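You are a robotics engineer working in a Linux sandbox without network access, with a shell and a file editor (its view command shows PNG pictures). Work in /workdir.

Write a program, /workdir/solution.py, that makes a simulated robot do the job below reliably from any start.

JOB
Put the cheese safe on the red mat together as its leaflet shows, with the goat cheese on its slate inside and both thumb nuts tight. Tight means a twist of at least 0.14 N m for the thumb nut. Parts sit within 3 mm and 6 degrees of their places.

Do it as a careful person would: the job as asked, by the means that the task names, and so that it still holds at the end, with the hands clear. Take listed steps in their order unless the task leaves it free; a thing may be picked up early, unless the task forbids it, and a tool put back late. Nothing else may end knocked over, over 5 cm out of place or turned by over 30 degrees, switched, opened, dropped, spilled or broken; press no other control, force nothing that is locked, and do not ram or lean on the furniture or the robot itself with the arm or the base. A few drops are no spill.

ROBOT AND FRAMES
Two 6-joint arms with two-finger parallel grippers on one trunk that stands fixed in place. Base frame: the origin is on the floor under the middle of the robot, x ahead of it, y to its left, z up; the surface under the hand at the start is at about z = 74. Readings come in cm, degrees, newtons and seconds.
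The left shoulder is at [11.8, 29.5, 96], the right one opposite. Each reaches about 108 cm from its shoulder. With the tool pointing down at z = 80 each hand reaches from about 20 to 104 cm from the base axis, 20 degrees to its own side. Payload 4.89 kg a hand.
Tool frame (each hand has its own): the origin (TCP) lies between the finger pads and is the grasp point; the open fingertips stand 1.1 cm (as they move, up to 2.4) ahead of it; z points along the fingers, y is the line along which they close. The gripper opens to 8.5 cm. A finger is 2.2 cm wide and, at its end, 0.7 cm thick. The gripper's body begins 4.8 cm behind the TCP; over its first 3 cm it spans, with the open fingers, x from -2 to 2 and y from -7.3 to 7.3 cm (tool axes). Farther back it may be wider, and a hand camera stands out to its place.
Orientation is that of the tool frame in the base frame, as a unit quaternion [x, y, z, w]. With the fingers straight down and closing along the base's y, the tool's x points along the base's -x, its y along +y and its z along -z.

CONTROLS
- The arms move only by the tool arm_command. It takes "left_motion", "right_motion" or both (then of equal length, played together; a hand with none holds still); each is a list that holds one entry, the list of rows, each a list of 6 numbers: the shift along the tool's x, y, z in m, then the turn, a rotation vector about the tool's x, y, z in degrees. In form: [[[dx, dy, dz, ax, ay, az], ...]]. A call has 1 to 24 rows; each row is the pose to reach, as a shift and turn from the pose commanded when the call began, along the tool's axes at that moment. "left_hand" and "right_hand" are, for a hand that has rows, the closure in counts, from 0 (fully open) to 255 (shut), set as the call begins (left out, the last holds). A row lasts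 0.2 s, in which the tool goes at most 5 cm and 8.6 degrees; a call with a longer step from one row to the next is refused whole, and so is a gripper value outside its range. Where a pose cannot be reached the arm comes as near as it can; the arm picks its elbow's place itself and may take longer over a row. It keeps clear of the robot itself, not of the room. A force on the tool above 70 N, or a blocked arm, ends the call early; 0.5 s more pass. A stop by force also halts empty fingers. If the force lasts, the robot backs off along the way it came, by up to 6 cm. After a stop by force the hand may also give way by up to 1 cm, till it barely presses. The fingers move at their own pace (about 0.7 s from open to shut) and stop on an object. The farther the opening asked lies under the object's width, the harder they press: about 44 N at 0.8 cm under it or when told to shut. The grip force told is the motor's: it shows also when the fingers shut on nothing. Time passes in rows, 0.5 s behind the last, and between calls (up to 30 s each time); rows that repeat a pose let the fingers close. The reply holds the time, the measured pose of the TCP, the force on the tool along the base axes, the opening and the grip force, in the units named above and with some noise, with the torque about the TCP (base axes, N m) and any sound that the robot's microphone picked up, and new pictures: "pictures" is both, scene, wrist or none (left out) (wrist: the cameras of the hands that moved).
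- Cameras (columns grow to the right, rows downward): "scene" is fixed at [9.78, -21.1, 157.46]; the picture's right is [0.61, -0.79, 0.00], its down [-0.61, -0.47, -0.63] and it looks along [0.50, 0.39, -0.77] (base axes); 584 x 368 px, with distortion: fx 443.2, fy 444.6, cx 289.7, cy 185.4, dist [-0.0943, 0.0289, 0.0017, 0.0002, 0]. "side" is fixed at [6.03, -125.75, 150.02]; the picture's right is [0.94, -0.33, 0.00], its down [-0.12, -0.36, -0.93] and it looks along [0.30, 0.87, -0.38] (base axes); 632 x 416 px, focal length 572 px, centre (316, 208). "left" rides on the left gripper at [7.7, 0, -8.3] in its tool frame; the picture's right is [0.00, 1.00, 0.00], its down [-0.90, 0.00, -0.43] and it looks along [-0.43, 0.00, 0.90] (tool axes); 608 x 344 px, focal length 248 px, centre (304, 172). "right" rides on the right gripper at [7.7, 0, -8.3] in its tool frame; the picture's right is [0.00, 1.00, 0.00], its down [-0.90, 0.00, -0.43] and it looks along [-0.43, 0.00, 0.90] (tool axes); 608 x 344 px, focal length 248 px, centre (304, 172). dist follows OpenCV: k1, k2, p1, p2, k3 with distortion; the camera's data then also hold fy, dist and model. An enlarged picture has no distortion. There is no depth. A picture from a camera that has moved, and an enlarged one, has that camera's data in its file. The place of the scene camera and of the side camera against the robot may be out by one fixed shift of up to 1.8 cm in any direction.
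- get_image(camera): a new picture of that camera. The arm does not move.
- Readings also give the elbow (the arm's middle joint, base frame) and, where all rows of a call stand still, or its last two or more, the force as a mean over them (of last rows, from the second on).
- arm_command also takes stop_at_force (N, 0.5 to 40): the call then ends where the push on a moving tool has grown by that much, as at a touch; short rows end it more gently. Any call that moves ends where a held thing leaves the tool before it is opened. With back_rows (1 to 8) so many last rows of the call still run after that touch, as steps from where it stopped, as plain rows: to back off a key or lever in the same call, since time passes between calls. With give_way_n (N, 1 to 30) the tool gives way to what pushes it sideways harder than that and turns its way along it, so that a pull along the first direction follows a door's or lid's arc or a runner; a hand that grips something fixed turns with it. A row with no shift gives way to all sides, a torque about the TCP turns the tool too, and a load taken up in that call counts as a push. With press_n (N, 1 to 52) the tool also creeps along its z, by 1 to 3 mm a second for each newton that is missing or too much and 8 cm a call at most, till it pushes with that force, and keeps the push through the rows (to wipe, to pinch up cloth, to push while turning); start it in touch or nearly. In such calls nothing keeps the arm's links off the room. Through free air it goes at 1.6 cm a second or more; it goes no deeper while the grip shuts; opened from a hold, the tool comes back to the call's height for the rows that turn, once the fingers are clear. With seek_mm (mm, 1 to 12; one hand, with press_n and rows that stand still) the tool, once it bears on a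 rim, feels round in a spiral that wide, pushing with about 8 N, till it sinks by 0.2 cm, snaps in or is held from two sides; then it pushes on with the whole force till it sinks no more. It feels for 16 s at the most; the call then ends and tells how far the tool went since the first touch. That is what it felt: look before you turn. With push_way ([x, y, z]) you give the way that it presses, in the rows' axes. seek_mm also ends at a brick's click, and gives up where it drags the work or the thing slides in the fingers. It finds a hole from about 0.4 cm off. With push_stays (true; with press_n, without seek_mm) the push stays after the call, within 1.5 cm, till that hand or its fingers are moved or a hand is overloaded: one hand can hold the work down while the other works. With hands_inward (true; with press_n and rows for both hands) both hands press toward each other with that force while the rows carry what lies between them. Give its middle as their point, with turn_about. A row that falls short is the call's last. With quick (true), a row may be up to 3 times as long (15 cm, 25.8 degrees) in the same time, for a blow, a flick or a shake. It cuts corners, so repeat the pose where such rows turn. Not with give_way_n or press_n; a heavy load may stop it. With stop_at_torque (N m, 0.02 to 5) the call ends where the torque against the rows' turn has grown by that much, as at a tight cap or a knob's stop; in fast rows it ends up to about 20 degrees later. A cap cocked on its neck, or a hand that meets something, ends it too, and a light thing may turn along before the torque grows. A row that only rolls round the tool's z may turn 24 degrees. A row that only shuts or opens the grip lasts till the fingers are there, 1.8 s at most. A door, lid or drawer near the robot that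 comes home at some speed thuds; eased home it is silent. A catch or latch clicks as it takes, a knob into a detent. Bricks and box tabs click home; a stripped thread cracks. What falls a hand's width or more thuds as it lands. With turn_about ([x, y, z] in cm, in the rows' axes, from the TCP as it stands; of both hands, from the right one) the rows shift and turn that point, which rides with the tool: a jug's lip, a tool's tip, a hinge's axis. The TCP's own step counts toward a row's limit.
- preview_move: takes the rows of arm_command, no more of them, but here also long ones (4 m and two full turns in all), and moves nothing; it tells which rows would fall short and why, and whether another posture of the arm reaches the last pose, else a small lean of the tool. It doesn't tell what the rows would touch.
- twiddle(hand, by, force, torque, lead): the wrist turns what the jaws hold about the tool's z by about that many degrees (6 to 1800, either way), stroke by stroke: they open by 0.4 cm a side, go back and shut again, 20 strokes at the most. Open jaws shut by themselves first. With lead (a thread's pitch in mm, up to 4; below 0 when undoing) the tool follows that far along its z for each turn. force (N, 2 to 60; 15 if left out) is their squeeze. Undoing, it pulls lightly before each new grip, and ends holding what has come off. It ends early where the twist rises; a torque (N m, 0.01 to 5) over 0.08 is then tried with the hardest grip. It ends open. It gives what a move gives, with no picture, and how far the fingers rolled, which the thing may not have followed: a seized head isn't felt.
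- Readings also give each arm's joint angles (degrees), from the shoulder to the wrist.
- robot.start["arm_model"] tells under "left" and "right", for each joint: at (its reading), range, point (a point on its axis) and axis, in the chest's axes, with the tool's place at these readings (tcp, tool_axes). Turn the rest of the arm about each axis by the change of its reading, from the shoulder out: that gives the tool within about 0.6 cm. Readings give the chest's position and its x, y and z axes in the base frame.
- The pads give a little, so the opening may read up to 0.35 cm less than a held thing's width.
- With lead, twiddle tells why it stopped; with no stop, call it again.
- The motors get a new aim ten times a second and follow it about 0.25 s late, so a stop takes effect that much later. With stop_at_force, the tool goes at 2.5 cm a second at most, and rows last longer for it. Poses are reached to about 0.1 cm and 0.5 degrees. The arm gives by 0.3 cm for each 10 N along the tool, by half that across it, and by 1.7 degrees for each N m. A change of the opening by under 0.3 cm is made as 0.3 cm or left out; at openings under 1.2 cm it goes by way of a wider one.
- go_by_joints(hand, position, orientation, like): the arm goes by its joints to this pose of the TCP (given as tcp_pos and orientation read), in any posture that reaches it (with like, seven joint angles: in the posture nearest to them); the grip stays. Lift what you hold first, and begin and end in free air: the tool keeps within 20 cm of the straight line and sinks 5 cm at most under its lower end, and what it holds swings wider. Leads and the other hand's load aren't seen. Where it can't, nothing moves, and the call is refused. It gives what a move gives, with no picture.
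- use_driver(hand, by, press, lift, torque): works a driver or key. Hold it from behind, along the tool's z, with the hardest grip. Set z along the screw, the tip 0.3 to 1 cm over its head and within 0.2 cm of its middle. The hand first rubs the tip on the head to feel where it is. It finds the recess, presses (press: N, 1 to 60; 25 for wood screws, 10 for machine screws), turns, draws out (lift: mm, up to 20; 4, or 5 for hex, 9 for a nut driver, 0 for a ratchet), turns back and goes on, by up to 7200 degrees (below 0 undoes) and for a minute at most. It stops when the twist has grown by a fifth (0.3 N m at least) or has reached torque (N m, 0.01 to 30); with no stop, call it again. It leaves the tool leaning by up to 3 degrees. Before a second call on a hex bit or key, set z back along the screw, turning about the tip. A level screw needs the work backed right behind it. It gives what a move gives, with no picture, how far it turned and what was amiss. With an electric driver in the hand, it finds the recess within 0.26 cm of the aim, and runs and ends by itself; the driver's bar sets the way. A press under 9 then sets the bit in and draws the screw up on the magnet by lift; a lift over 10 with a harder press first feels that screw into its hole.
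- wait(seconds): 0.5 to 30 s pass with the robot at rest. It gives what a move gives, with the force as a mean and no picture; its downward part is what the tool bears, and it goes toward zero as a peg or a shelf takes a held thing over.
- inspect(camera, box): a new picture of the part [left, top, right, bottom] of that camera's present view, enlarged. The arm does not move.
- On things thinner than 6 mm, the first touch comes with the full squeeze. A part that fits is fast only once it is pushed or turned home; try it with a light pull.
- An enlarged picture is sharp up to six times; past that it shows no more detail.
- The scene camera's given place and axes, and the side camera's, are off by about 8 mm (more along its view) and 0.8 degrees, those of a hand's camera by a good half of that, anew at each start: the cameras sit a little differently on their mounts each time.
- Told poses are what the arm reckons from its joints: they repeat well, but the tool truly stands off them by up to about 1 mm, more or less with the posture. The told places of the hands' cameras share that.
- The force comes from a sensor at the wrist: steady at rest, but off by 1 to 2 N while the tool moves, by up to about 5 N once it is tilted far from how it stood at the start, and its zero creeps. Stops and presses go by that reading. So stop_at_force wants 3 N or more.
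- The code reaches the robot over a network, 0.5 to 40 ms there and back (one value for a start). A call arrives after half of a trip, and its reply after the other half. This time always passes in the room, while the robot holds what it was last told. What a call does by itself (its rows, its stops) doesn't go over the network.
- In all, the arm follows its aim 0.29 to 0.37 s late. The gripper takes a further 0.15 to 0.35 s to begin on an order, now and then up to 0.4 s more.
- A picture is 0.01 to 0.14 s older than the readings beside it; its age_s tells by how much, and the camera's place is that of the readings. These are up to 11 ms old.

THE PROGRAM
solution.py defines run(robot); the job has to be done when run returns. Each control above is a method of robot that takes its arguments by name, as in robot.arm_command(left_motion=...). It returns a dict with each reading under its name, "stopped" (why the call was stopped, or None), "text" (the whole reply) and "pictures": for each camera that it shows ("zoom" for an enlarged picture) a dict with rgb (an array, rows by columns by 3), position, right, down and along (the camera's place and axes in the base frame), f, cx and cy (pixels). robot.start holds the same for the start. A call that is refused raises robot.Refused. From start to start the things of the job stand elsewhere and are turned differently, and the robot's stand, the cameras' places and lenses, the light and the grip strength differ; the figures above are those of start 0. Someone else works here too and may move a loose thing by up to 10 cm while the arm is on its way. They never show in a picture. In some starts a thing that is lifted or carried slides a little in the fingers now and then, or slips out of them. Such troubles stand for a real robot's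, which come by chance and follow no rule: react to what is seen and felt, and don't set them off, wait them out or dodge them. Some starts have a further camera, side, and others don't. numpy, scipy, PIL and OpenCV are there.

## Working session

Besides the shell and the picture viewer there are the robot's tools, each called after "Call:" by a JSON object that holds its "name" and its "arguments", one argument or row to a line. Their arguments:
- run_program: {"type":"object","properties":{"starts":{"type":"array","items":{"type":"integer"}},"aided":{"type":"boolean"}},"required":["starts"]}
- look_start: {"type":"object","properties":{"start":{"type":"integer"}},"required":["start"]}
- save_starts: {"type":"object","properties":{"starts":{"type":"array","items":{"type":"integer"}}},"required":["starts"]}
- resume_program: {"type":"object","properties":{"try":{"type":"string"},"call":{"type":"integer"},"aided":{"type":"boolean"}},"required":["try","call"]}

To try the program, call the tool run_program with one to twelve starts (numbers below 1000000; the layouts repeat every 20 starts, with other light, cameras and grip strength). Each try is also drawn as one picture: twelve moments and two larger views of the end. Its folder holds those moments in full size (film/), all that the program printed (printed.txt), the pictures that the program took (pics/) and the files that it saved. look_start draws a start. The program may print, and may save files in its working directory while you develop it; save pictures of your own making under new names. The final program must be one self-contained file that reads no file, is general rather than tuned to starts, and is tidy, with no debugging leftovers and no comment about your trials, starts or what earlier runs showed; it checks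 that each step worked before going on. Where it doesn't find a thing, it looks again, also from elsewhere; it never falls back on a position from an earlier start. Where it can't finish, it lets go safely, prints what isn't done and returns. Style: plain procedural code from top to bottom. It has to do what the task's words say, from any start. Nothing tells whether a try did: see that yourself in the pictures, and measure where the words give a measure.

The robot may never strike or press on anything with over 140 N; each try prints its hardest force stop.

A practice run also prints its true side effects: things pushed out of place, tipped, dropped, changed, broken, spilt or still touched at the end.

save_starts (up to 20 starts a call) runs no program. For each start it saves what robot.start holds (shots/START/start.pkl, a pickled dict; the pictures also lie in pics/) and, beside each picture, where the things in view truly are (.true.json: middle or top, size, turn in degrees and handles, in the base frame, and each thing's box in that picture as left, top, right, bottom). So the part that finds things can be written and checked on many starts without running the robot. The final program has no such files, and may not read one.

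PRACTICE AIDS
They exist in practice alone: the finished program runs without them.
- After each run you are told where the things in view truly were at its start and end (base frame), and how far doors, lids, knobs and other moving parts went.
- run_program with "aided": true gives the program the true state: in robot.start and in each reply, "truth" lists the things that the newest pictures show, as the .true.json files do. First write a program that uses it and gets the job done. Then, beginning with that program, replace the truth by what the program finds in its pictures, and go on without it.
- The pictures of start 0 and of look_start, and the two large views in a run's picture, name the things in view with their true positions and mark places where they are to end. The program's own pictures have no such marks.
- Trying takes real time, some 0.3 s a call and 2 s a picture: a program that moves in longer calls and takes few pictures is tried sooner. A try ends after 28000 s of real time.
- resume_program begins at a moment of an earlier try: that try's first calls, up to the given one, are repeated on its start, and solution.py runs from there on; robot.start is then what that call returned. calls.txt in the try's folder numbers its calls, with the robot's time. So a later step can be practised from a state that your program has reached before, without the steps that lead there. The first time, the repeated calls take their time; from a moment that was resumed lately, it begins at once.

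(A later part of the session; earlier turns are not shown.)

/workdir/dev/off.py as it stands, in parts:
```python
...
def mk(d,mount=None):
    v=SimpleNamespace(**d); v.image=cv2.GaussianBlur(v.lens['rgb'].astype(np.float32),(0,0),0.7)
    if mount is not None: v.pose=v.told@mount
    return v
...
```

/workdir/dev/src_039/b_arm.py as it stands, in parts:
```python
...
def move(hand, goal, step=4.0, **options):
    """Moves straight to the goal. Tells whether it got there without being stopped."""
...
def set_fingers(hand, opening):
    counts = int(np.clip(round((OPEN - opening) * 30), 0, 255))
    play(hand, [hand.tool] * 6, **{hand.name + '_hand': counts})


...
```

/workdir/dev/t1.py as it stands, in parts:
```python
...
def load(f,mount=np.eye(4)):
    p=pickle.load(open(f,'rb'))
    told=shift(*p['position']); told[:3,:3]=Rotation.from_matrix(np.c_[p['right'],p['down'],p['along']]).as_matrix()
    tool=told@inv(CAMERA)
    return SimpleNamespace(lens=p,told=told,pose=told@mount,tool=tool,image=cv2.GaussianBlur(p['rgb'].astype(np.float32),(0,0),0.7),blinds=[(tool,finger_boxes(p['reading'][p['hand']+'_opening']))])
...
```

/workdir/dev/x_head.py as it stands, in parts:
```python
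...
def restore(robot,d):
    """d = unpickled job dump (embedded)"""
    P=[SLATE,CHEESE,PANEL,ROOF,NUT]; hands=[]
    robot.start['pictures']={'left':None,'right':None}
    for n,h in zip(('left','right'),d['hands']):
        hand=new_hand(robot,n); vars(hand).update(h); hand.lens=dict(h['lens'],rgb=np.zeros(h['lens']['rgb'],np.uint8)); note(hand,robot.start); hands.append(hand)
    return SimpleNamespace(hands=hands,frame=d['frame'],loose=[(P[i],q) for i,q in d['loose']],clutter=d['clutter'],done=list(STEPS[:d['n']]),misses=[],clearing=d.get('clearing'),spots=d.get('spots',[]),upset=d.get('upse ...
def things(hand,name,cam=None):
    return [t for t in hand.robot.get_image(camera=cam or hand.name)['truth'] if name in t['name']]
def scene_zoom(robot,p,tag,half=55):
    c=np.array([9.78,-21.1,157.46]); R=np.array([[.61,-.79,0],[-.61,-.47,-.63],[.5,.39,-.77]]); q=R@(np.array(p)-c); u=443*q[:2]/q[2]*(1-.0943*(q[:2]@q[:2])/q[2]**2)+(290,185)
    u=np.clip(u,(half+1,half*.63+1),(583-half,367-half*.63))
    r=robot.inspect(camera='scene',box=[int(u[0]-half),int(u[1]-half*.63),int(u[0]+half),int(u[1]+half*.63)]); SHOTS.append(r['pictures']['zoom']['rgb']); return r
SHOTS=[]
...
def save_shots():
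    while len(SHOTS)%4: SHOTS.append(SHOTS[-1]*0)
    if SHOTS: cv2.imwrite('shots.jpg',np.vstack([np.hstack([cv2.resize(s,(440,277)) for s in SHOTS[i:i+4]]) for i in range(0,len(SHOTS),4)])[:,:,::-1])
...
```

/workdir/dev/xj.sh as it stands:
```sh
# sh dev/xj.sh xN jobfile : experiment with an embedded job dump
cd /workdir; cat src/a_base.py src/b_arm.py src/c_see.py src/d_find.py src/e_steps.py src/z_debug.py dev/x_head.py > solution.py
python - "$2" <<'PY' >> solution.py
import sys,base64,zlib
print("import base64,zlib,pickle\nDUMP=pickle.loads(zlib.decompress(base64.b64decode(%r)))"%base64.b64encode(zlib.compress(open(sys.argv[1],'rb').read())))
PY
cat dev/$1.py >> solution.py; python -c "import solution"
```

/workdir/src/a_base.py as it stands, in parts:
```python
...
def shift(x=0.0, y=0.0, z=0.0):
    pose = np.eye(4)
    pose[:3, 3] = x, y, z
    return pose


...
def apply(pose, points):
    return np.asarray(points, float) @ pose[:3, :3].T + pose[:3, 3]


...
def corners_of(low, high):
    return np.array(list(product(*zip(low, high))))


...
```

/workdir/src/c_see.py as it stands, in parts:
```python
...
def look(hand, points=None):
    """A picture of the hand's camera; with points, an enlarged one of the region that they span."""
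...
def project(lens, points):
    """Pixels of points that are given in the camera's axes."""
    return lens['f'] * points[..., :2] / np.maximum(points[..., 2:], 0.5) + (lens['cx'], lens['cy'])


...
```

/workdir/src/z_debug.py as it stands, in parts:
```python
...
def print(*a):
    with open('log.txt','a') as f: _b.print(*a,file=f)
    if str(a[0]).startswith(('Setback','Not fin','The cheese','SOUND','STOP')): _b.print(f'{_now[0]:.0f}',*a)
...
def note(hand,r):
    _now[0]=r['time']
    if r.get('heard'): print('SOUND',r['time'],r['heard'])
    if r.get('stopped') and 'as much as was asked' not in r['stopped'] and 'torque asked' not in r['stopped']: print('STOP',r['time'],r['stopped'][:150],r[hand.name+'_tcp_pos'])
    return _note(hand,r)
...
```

```bash
cd /workdir; sed -n '/dropped panel/,$p' runs/050_start101/log.txt | grep -v "^lowered\|^  \[\|^in hand" | cut -c1-200 | head -60; ls runs/050_start101 | grep -v ^fit | tr '\n' ' '
```

```text
Setback: (test) dropped panel 2 from z 100.0
spots [([80.0, -12.5], 0.305), ([73.0, 5.5], 0.212), ([92.5, -3.5], 0.176), ([66.5, 28.0], 0.165)]
SURVEY 3 [ 62.03  -1.88 -85.67] [('panel', [54.0, 16.5, 74.5, 75.9]), ('panel', [47.2, -22.0, 74.5, 112.1]), ('roof', [51.8, -18.8, 74.0, 19.8]), ('thumb nut', [63.2, -15.2, 74.0, 0.0]), ('thumb nut',
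sits panel [-0.07 -0.01  0.21 -0.42  0.11 -0.76] 0.39
sits panel [ 0.25  0.05  0.11 -0.39  0.04 -1.75] 0.36
ROUND 1 t=529 [ 80.  -12.5  78.5] 0
  panel [ 72.49   5.68  74.36  75.8  -57.99 -58.27] [0.87 0.87 0.88 0.87 0.87 0.88]
ROUND 2 t=557 [73.   5.5 78.5] 1
hold left -50
hold left -0.31 [74.77  1.99 76.77  0.18  0.06 14.98] [  4.15   0.     3.   -69.28  69.28  69.28] 1.2 2.4
  took 593.2 [20.6, 54.4, 0.0, 66.1, 120.4, 90.1, 35.6] 1.16
lay flat 13.945589756827317 [ 30.1  -11.5   76.75  -0.    -0.   -90.  ]
  panel [ 34.18 -10.29  74.36  90.05  -0.43  -0.6 ] [0.88 0.88 0.89 0.89 0.89 0.89]
ROUND 3 t=640 [ 34.25 -10.25  78.5 ] 1
  took 677.9 [45.8, 35.3, 0.0, 104.0, 139.2, 90.0, -44.8] 1.16
hold right 0.47 [ 34.17 -12.01  81.52  45.05  -0.16  -0.67] [ 0.  0.  6.  0. -0.  0.] 0.7 2.6
  took 701.6 [-1.6, 13.2, 0.0, 154.9, 167.0, 45.2, -1.9] 0.68
sits panel [ 0.16  0.03  0.06 -0.03  0.08  0.32] 0.8
ROUND 4 t=795 [ 80.  -12.5  78.5] 0
ROUND 5 t=824 [73.   5.5 78.5] 0
ROUND 6 t=850 [92.5 -3.5 78.5] 0
ROUND 7 t=877 [66.5 28.  78.5] 0
Setback: no panel is to be seen
spots [([83.5, -14.0], 0.332), ([83.5, 5.5], 0.207), ([92.5, 0.0], 0.184), ([85.5, 30.5], 0.084)]
SURVEY 4 [ 62.02  -1.86 -85.64] [('panel', [54.2, 16.5, 74.5, 75.9]), ('roof', [51.8, -18.8, 74.0, 19.8]), ('thumb nut', [63.2, -15.2, 74.0, 0.0]), ('thumb nut', [35.0, 7.2, 74.0, 0.0])] clearing [ 34
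sits panel [-0.09  0.08  0.26  0.17  0.18  0.48] 0.25
sits panel [-0.39  0.13 -0.02 -0.06 -0.14  3.97] 0.19
ROUND 8 t=967 [ 83.5 -14.   78.5] 0
ROUND 9 t=994 [83.5  5.5 78.5] 0
ROUND 10 t=1021 [92.5  0.  78.5] 0
ROUND 11 t=1046 [85.5 30.5 78.5] 0
Setback: no panel is to be seen
spots [([84.5, -13.0], 0.25), ([84.5, 7.0], 0.141), ([54.0, 17.0], 0.094), ([56.5, -47.0], 0.059)]
SURVEY 5 [ 62.03  -1.88 -85.68] [('panel', [54.2, 16.5, 74.5, 75.9]), ('roof', [51.8, -18.8, 74.0, 19.8]), ('thumb nut', [63.2, -15.2, 74.0, 0.0]), ('thumb nut', [35.0, 7.0, 74.0, 0.0])] clearing [44.
sits panel [-0.02  0.05 -0.05 -0.06 -0.01  0.23] 0.32
sits panel [-0.41  0.14  0.09 -0.29 -0.1   3.95] 0.22
ROUND 12 t=1135 [ 84.5 -13.   78.5] 0
ROUND 13 t=1163 [84.5  7.  78.5] 0
  panel [54.08 16.28 78.76  0.08  0.22 76.17] [0.74 0.74 0.75 0.73 0.77]
ROUND 14 t=1189 [54.  17.  78.5] 1
hold left 0.8 [  54.09   16.29   82.94   -0.23    0.09 -103.82] [ 0.  0.  6.  0. -0.  0.] 0.7 2.6
hold left 0.6 [ 55.37  21.5   80.46 -29.74  38.25  72.03] [ 3.65  0.    4.25  0.   45.    0.  ] 0.7 2.6
  took 1223.5 [13.9, 21.6, 0.0, 114.1, 135.2, 89.7, -90.2] 0.68
sits panel [-0.04  0.02 -0.07 -0.3   0.12  0.24] 0.89
grip roof right [ 51.75 -18.75  74.    19.77] roll 8 clear 3.0 lean 0
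sits roof [-0.01 -0.    0.   -0.04 -0.08 -0.01] 0.84
grip thumb nut right [ 63.25 -15.25  74.     0.  ] roll 37 clear 0.58 lean 0
tip [0.01 0.04 0.  ] 1.0
over stud [ 0.   -0.    1.07 -0.37  0.67  0.13]
sits thumb nut [-0.01 -0.08  0.65  0.36 -0.09  0.  ] 0.92
grip thumb nut right [ 67.76  -6.95  85.05 -86.2 ] roll -5 clear 0.68 lean 0
twiddle {'by': 1800, 'force': 15, 'torque': 0.06, 'lead': 1.0} None 1050.0 7 [  67.74   -6.96   87.88    0.15   -0.15 -136.21]
twiddle {'by': 1800, 'force': 15, 'torque': 0.06, 'lead': 1.0} None 900.0 6 [  67.75   -6.93   87.51    0.15   -0.   -136.21]
twiddle {'by': 1800, 'force': 15, 'torque': 0.06, 'lead': 1.0} the twist at the wrist rose to the torque asked for 201.0 4 [67.73 -6.96 87.42 -0.34 -0.23 10.91]
twiddle {'by': 200, 'torque': 0.2} the twist at the wrist rose to the torque asked for 0.0 2 [67.72 -6.97 87.41 -0.34 -0.23  0.11]
sits thumb nut [-0.05  0.   -0.05  0.06 -0.18  0.  ] 0.85
grip thumb nut left [35.  7. 74.  0.] roll 3 clear 3.0 lean 0
tip [ 0.01 -0.05  0.  ] 1.0
over stud [ 0.01 -0.01  1.03  0.05 -0.14 -0.26]
sits thumb nut [ 0.02 -0.03  0.67  0.17  0.09 -0.  ] 0.83
calls.txt film film.png job_0_122.2.pkl job_1_204.3.pkl job_2_271.9.pkl job_3_344.0.pkl job_4_416.8.pkl job_4_477.2.pkl job_5_1084.5.pkl job_5_772.7.pkl job_5_916.6.pkl job_6_1267.6.pkl job_7_1341.6.pkl job_8_1617.8.pkl log.txt pics printed.txt round1.pkl round10.pkl round11.pkl round12.pkl round13.pkl round14.pkl round2.pkl round3.pkl round4.pkl round5.pkl round6.pkl round7.pkl round8.pkl round9.pkl solution.py survey1.jpg survey1.pkl survey2.jpg survey2.pkl survey3.jpg survey3.pkl survey4.jpg survey4.pkl survey5.jpg survey5.pkl take1.jpg take2.jpg take3.jpg take4.jpg 
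```

View /workdir/runs/050_start101/survey3.jpg

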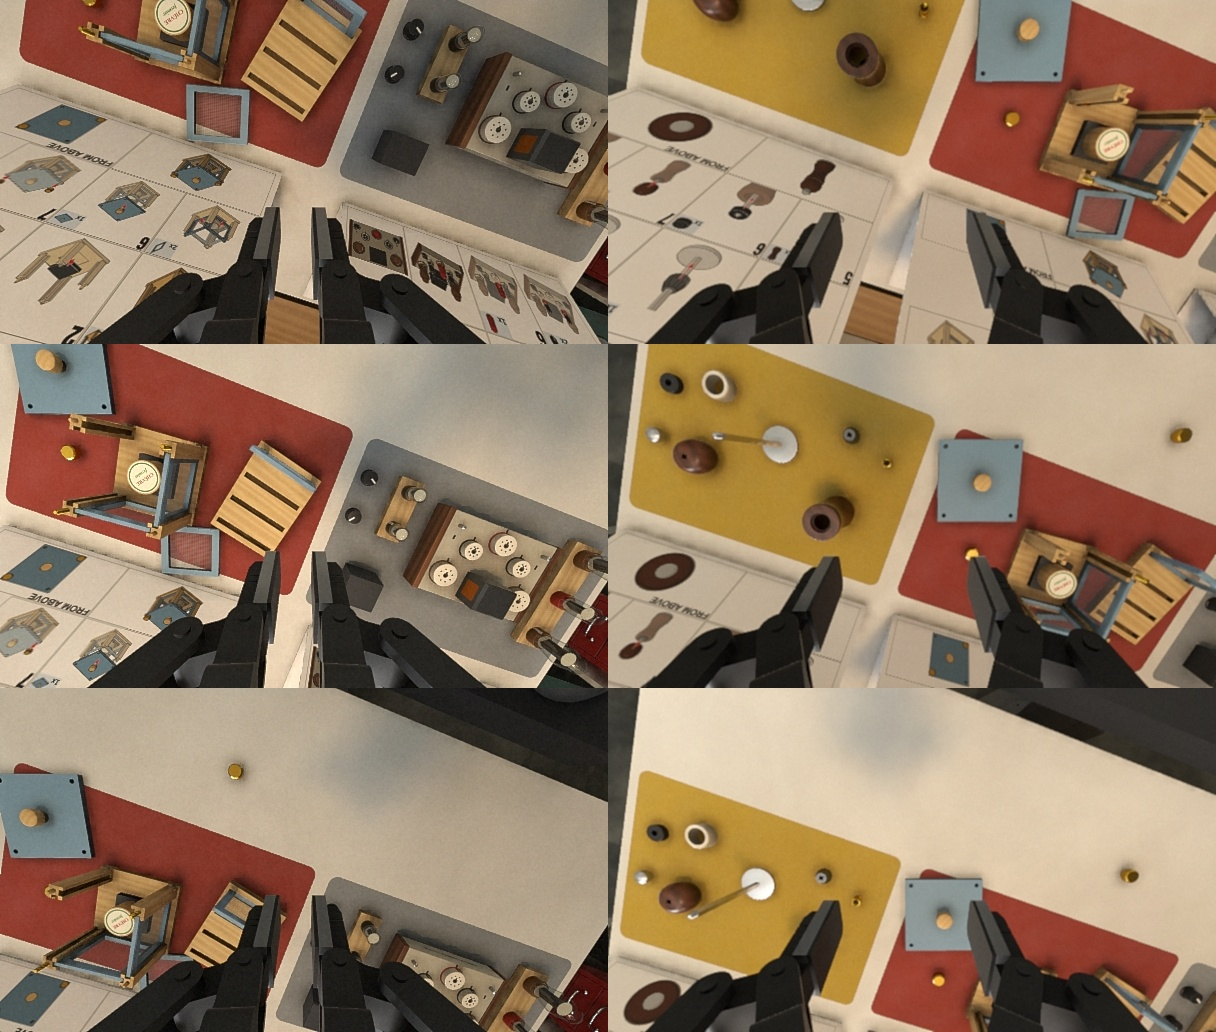

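```bash
cd /workdir; sed -n '/dropped panel/,/grip roof/p' runs/050_start103/log.txt | grep -v "^lowered\|^  \[\|^in hand\|^sits\|^SURVEY" | cut -c1-170 | head -70; python - <<'EOF'
import json,glob,numpy as np
for s in range(20):
    T={}
    for f in glob.glob(f'/workdir/shots/{s}/pics/*.true.json')+glob.glob(f'/workdir/shots/{s}/*.true.json'):
        d=json.load(open(f)); d=d if isinstance(d,list) else d.get('things',d)
        for t in d:
            if 'leaflet' in t['name'] or 'mat' in t['name']: T[t['name']]=(t.get('centre') or t.get('top'),t.get('size'),t.get('tilt'))
    if s<4: print(s,T)
EOF
```

```text
Setback: (test) dropped panel 1 from z 100.5
spots [([82.5, -10.0], 0.267), ([70.5, 8.5], 0.267), ([92.5, 2.5], 0.155), ([67.0, 29.5], 0.055)]
ROUND 1 t=459 [ 82.5 -10.   78.5] 0
  panel [  73.25    9.7    75.99   -2.69 -120.75 -127.34] [0.76 0.77 0.71 0.76 0.7  0.79]
  panel [67.69 12.59 78.79 -6.49 -6.37 86.35] [0.75 0.76]
ROUND 2 t=484 [70.5  8.5 78.5] 2
hold right 0.84 [67.09 12.61 82.93 -6.49 -6.37 86.35] [ 0.  0.  6.  0. -0.  0.] 0.7 2.6
hold right 0.89 [ 77.58   9.72  78.09  -1.08   5.83 -87.99] [  4.15   0.     4.25 -69.28 -69.28 -69.28] 1.2 2.4
  took 518.0 [33.8, 50.7, 0.0, 65.0, 122.4, 94.9, -53.0] 0.66
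ROUND 3 t=581 [ 82.5 -10.   78.5] 0
  panel [73.32  9.57 75.93 93.04  4.07 -3.21] [0.79 0.78 0.78 0.79 0.77 0.79]
ROUND 4 t=609 [70.5  8.5 78.5] 1
hold left -50
hold left 0.98 [ 69.38   9.39  78.68  -1.18   6.03 -89.37] [  4.15   0.     4.25 -69.28  69.28  69.28] 1.2 2.4
STOP 645.3 stopped in row 2 (left hand): the force on the tool passed its limit at 90 N (the readings are from after the stop); the commanded pose is now the mea [69.29, 
  took 655.8 [17.0, 34.9, 0.0, 67.3, 97.0, 91.5, -72.5] 2.42
Setback: the fingers did not close on the panel
spots [([83.0, -11.0], 0.284), ([72.5, 9.0], 0.242), ([92.5, 4.5], 0.192), ([92.5, -30.0], 0.164)]
ROUND 5 t=742 [ 83.  -11.   78.5] 0
  panel [72.62  9.48 75.99 93.19  2.58 -2.96] [0.85 0.84 0.85 0.85 0.85 0.85]
ROUND 6 t=770 [72.5  9.  78.5] 1
hold left -50
hold left 0.97 [ 76.91   9.33  78.16  -0.22   5.28 -90.18] [  4.15   0.     4.25 -69.28 -69.28 -69.28] 1.2 2.4
  took 819.5 [15.6, 45.0, 0.0, 50.5, 91.2, 92.3, -74.8] 2.42
Setback: the fingers did not close on the panel
spots [([72.0, 5.5], 0.282), ([83.0, -11.0], 0.243), ([92.5, -32.5], 0.083)]
  panel [  72.74    9.45   75.97   -4.31 -122.18 -129.2 ] [0.8  0.8  0.8  0.8  0.82 0.81]
ROUND 7 t=904 [72.   5.5 78.5] 1
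hold left -50
hold left 0.91 [68.74  9.34 78.65  5.23  0.21 89.48] [  4.15   0.     4.25 -69.28 -69.28 -69.28] 1.2 2.4
STOP 934.9 stopped in row 2 (left hand): the force on the tool passed its limit at 70 N (the readings are from after the stop); the commanded pose is now the mea [68.64, 
  took 945.4 [17.4, 33.4, 0.0, 69.9, 99.2, 92.2, 106.9] 2.42
Setback: the fingers did not close on the panel
spots [([72.5, 5.5], 0.285), ([83.0, -11.0], 0.245), ([92.5, -32.5], 0.113), ([60.5, 13.5], 0.088)]
  panel [73.22  9.28 75.94 93.45  2.43 -4.34] [0.76 0.77 0.76 0.76 0.76 0.76]
ROUND 8 t=1030 [72.5  5.5 78.5] 1
hold left -50
hold left 0.74 [ 77.5    7.81  77.97  -0.61   6.13 -91.13] [  4.15   0.     5.5  -69.28 -69.28 -69.28] 1.2 2.4
  took 1079.5 [16.7, 48.3, 0.0, 44.2, 87.2, 92.3, -74.7] 2.42
Setback: the fingers did not close on the panel
spots [([82.5, -10.5], 0.317), ([72.5, 6.5], 0.241), ([92.5, 2.0], 0.16), ([60.0, 13.0], 0.124)]
ROUND 9 t=1164 [ 82.5 -10.5  78.5] 0
  panel [  73.24    9.27   75.95   -6.07 -122.09 -129.07] [0.72 0.73 0.73 0.73 0.73 0.74]
ROUND 10 t=1192 [72.5  6.5 78.5] 1
hold left -50
hold left -0.03 [ 69.29   9.21  78.68  -0.92   5.93 -91.12] [  4.15   0.     4.25 -69.28  69.28  69.28] 1.2 2.4
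  took 1230.6 [17.2, 45.1, 0.0, 79.6, 119.5, 92.0, -73.6] 1.17
lay flat 13.905244292321768 [ 32.85   4.75  76.78  -0.    -0.   -90.  ]
  panel [36.97  4.86 74.42 89.79 -0.02  0.3 ] [0.83 0.83 0.83 0.84 0.82 0.83]
ROUND 11 t=1280 [37.    4.75 78.5 ] 1
  took 1313.2 [46.0, 28.3, 0.0, 117.7, 146.2, 90.3, -44.0] 1.17
hold left 0.47 [ 36.95   6.59  81.57 -45.21  -0.26   0.09] [ 0.  0.  6.  0. -0.  0.] 0.7 2.6
  took 1336.5 [8.2, 21.0, 0.0, 147.5, 177.5, 45.4, 12.3] 0.66
ROUND 12 t=1449 [ 82.5 -10.5  78.5] 0
ROUND 13 t=1478 [72.5  6.5 78.5] 0
ROUND 14 t=1504 [92.5  2.  78.5] 0
  panel [59.76 12.98 78.78  0.02 -0.16 86.21] [0.76 0.76 0.76 0.76 0.76 0.76]
ROUND 15 t=1530 [60.  13.  78.5] 1
hold left 0.82 [ 59.75  12.98  82.96   0.16   0.02 -93.79] [ 0.  0.  6.  0. -0.  0.] 0.7 2.6
hold left 0.58 [ 60.11  18.34  80.51 -33.69  35.86  81.37] [ 3.65  0.    4.25  0.   45.    0.  ] 0.7 2.6
  took 1562.7 [15.7, 28.4, 0.0, 102.9, 131.2, 89.9, -77.7] 0.66
grip roof right [ 56.75 -25.75  74.    47.44] roll 44 clear 3.0 lean 0
0 {}
1 {}
2 {}
3 {}
```

```bash
cd /workdir; cat > dev/p6.py <<'EOF'
exec(open('/workdir/dev/off.py').read())
rows=[]
for f in sys.argv[1:]:
    vs,c,bl,r=pickle.load(open(f,'rb')); ims=[]
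    for d in vs:
        v=mk(d); im=v.lens['rgb'][:,:,::-1].copy()
        for k,pose in enumerate(r):
            P=project(v.lens,apply(inv(v.pose)@pose,[(-4.75,0,0),(4.75,0,0),(4.75,0,8.5),(-4.75,0,8.5)]))
            cv2.polylines(im,[P.astype(np.int32)],True,[(0,255,0),(255,0,255),(0,255,255),(255,0,0)][k],1,cv2.LINE_AA)
        ims.append(cv2.resize(im,(470,266)))
    rows.append(np.hstack(ims))
cv2.imwrite('/tmp/a.jpg',np.vstack(rows))
EOF
ls runs/050_start103/round*; python dev/p6.py runs/050_start103/round{2,4}.pkl
```

```text
runs/050_start103/round1.pkl
runs/050_start103/round10.pkl
runs/050_start103/round11.pkl
runs/050_start103/round12.pkl
runs/050_start103/round13.pkl
runs/050_start103/round14.pkl
runs/050_start103/round15.pkl
runs/050_start103/round2.pkl
runs/050_start103/round3.pkl
runs/050_start103/round4.pkl
runs/050_start103/round5.pkl
runs/050_start103/round6.pkl
runs/050_start103/round7.pkl
runs/050_start103/round8.pkl
runs/050_start103/round9.pkl
```

View /tmp/a.jpg

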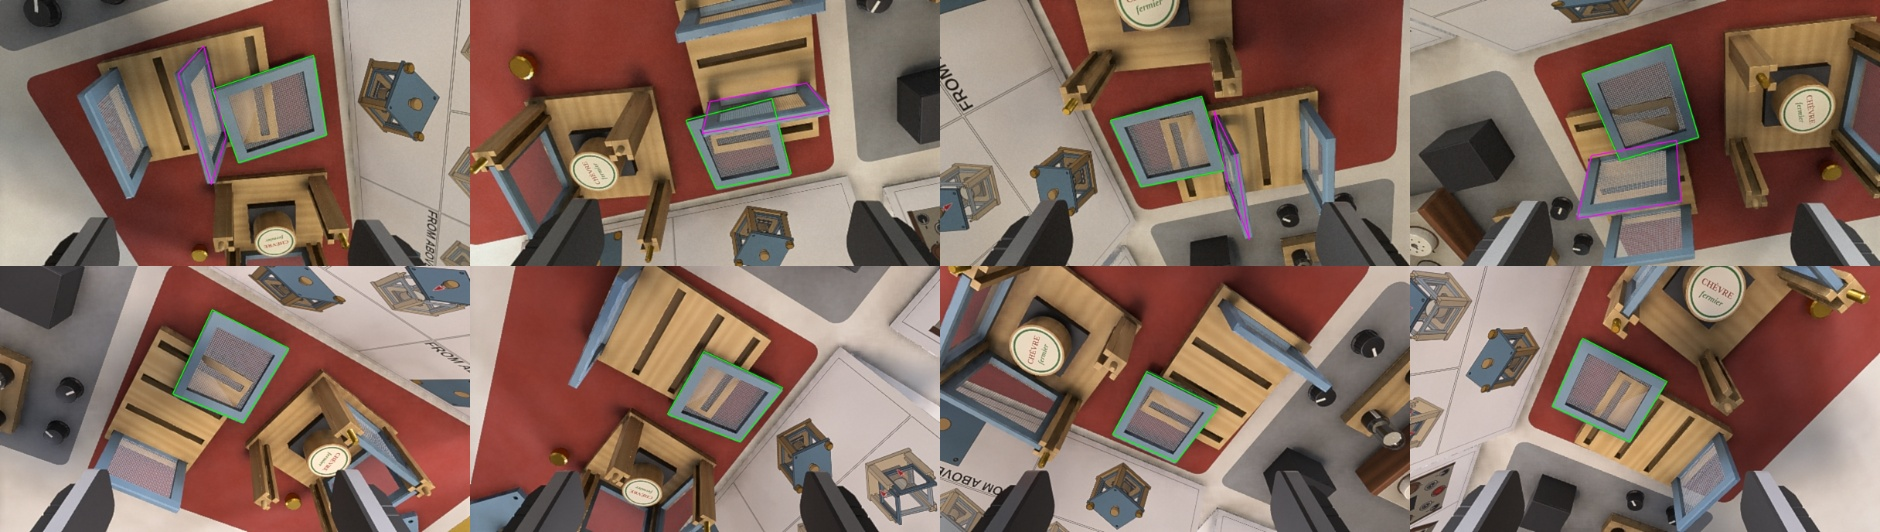

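```bash
cd /workdir; awk '$2>605 && $2<660' runs/050_start103/calls.txt | tr '\n' ';'; ls runs/050_start103/job*; ls shots shots/1 shots/1/* | head -30
```

```text
296 605.5 s arm_command;297 605.5 s inspect;298 609.0 s arm_command;299 609.0 s inspect;300 621.2 s arm_command;301 625.8 s arm_command;302 628.5 s arm_command;303 633.1 s arm_command;304 636.6 s arm_command;305 640.6 s arm_command;306 644.0 s arm_command;307 645.3 s arm_command;308 648.0 s arm_command;309 650.6 s arm_command;310 652.5 s arm_command;311 654.3 s arm_command;312 655.8 s arm_command;313 655.8 s get_image;314 659.4 s arm_command;runs/050_start103/job_0_121.0.pkl
runs/050_start103/job_1_200.8.pkl
runs/050_start103/job_2_266.1.pkl
runs/050_start103/job_3_342.1.pkl
runs/050_start103/job_3_408.5.pkl
runs/050_start103/job_4_1110.8.pkl
runs/050_start103/job_4_559.8.pkl
runs/050_start103/job_4_688.8.pkl
runs/050_start103/job_4_851.9.pkl
runs/050_start103/job_4_977.7.pkl
runs/050_start103/job_5_1426.5.pkl
runs/050_start103/job_6_1612.9.pkl
runs/050_start103/job_7_1685.3.pkl
runs/050_start103/job_8_1943.7.pkl
shots/1/start.pkl

shots:
0
1
10
11
12
13
14
15
16
17
18
19
2
3
4
5
6
7
8
9

shots/1:
pics
start.pkl

shots/1/pics:
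000_left.json
```

```bash
cd /workdir; cat > dev/x15.py <<'EOF'
def run(robot):
    job=restore(robot,DUMP); hand=job.hands[0]
    def st(tag):
        r=robot.wait(seconds=0.5); note(hand,r)
        t=min(things(hand,'gauze'),key=lambda t:norm(np.array(t['centre'])-hand.tool[:3,3]))
        _b.print(tag,'tip',apply(hand.tool,(0,0,2.4)),hand.opening,r['left_contact_force'],t['centre'],t['tilt'])
    def shot(): SHOTS.append(look(hand,apply(hand.tool,corners_of((-2,-3,1),(2,3,4)))).lens['rgb']); scene_zoom(robot,apply(hand.tool,(0,0,2.4)),'',40)
    st('start'); shot()
    for k in range(6):
        move(hand,hand.tool@shift(z=0.1),0.1); st(k)
    shot()
    for o in (2.0,1.6,1.25,0):
        set_fingers(hand,o); st(o)
        if o in(1.6,0): shot()
    save_shots()
EOF
sh dev/xj.sh x15 runs/050_start103/job_4_559.8.pkl; cat shots/1/pics/000_scene.true.json | python -c "
import json,sys
d=json.load(sys.stdin); print(type(d)); print([t for t in (d if isinstance(d,list) else d['things']) if 'leaf' in t['name'] or 'mat' in t['name']])"
```

```text
<class 'dict'>
[]
```

Call:
{"name": "resume_program", "arguments": {
  "try": "050_start103",
  "call": 305,
  "aided": true
}}

```text
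start 103: the program ran to its end; ended at 670 s after 40 calls; force stops 0; side effects: cs panel3 is still touched; picture: runs/051_start103/film.png
truly, at the start (base frame, cm): cheese safe frame middle [70.2, -4.5, 79.7], turned 170.0 degrees; cheese slate middle [74.0, -31.8, 74.6], turned 170.0 degrees; goat cheese box middle [73.1, -18.5, 75.4], turned -124.0 degrees; gauze panel middle [59.8, 13.0, 78.7], turned -94.0 degrees; gauze panel middle [63.9, 12.7, 78.7], turned -94.0 degrees; gauze panel middle [68.1, 12.4, 78.7], turned -94.0 degrees; gauze panel middle [72.3, 12.2, 78.7], turned -94.0 degrees; cheese safe roof middle [56.7, -25.9, 75.6], turned 48.0 degrees; thumb nut middle [59.7, -7.9, 74.8], turned -118.0 degrees; thumb nut middle [44.7, -9.1, 74.8], turned 41.0 degrees; small valve middle [56.0, 30.0, 77.7], turned -125.0 degrees; small valve middle [62.0, 30.0, 77.7], turned -40.0 degrees; short valve holder middle [59.0, 30.0, 74.8], turned -90.0 degrees; control knob middle [56.0, 23.7, 74.9], turned -30.0 degrees; control knob middle [62.5, 23.7, 74.9], turned -130.0 degrees; transformer cover middle [73.0, 28.5, 76.3], turned -90.0 degrees
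truly, at the end (base frame, cm): cheese safe frame middle [70.2, -4.5, 79.7], turned 170.0 degrees; cheese slate middle [70.2, -4.5, 75.4], turned 170.0 degrees; goat cheese box middle [70.2, -4.5, 77.5], turned -177.0 degrees; gauze panel middle [59.8, 12.9, 78.7], turned -94.0 degrees; gauze panel middle [69.3, -9.7, 79.4], turned 170.0 degrees; gauze panel middle [75.4, -5.4, 79.4], turned -100.0 degrees; gauze panel middle [73.0, 9.5, 76.0], turned -179.0 degrees; cheese safe roof middle [56.7, -25.9, 75.6], turned 48.0 degrees; thumb nut middle [59.7, -7.9, 74.8], turned -118.0 degrees; thumb nut middle [44.7, -9.1, 74.8], turned 41.0 degrees; panel holder middle [66.1, 12.6, 74.8], turned -94.0 degrees; control knob middle [62.5, 23.7, 74.9], turned -130.0 degrees; transformer cover middle [73.0, 28.5, 76.3], turned -90.0 degrees; control knob middle [56.0, 23.7, 74.9], turned -30.0 degrees; small valve middle [62.0, 30.0, 77.7], turned -40.0 degrees; leaflet middle [90.4, -1.0, 87.3], turned -90.0 degrees
start tip [69.19  9.51 76.51] 2.42 [0.4, 0.6, 0.6] [73.3, 9.6, 75.9] 87
0 tip [69.2   9.49 76.44] 2.42 [0.5, 0.2, 0.8] [73.3, 9.6, 75.9] 87
1 tip [69.2   9.48 76.35] 2.42 [0.6, -0.1, 1.1] [73.3, 9.6, 75.9] 87
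2 tip [69.12  9.57 76.26] 2.42 [0.6, -0.4, 1.1] [73.3, 9.6, 75.9] 87
3 tip [69.11  9.57 76.24] 2.42 [0.4, -0.4, 3.0] [73.3, 9.5, 75.9] 88
4 tip [69.16  9.56 76.2 ] 2.42 [0.1, 0.0, 5.2] [73.3, 9.5, 76.0] 88
5 tip [69.18  9.56 76.19] 2.42 [0.1, -0.1, 5.3] [73.3, 9.5, 76.0] 89
2.0 tip [69.2   9.53 76.2 ] 1.99 [1.8, -0.2, 5.0] [73.2, 9.5, 76.0] 90
1.6 tip [69.19  9.57 76.2 ] 1.64 [1.0, -0.7, 4.9] [73.1, 9.5, 76.0] 90
1.25 tip [69.11  9.55 76.31] 1.05 [-1.7, 0.6, 8.6] [73.2, 9.5, 76.0] 90
0 tip [69.17  9.53 76.37] 0.0 [-0.4, 0.2, 10.6] [73.0, 9.5, 76.0] 90
```

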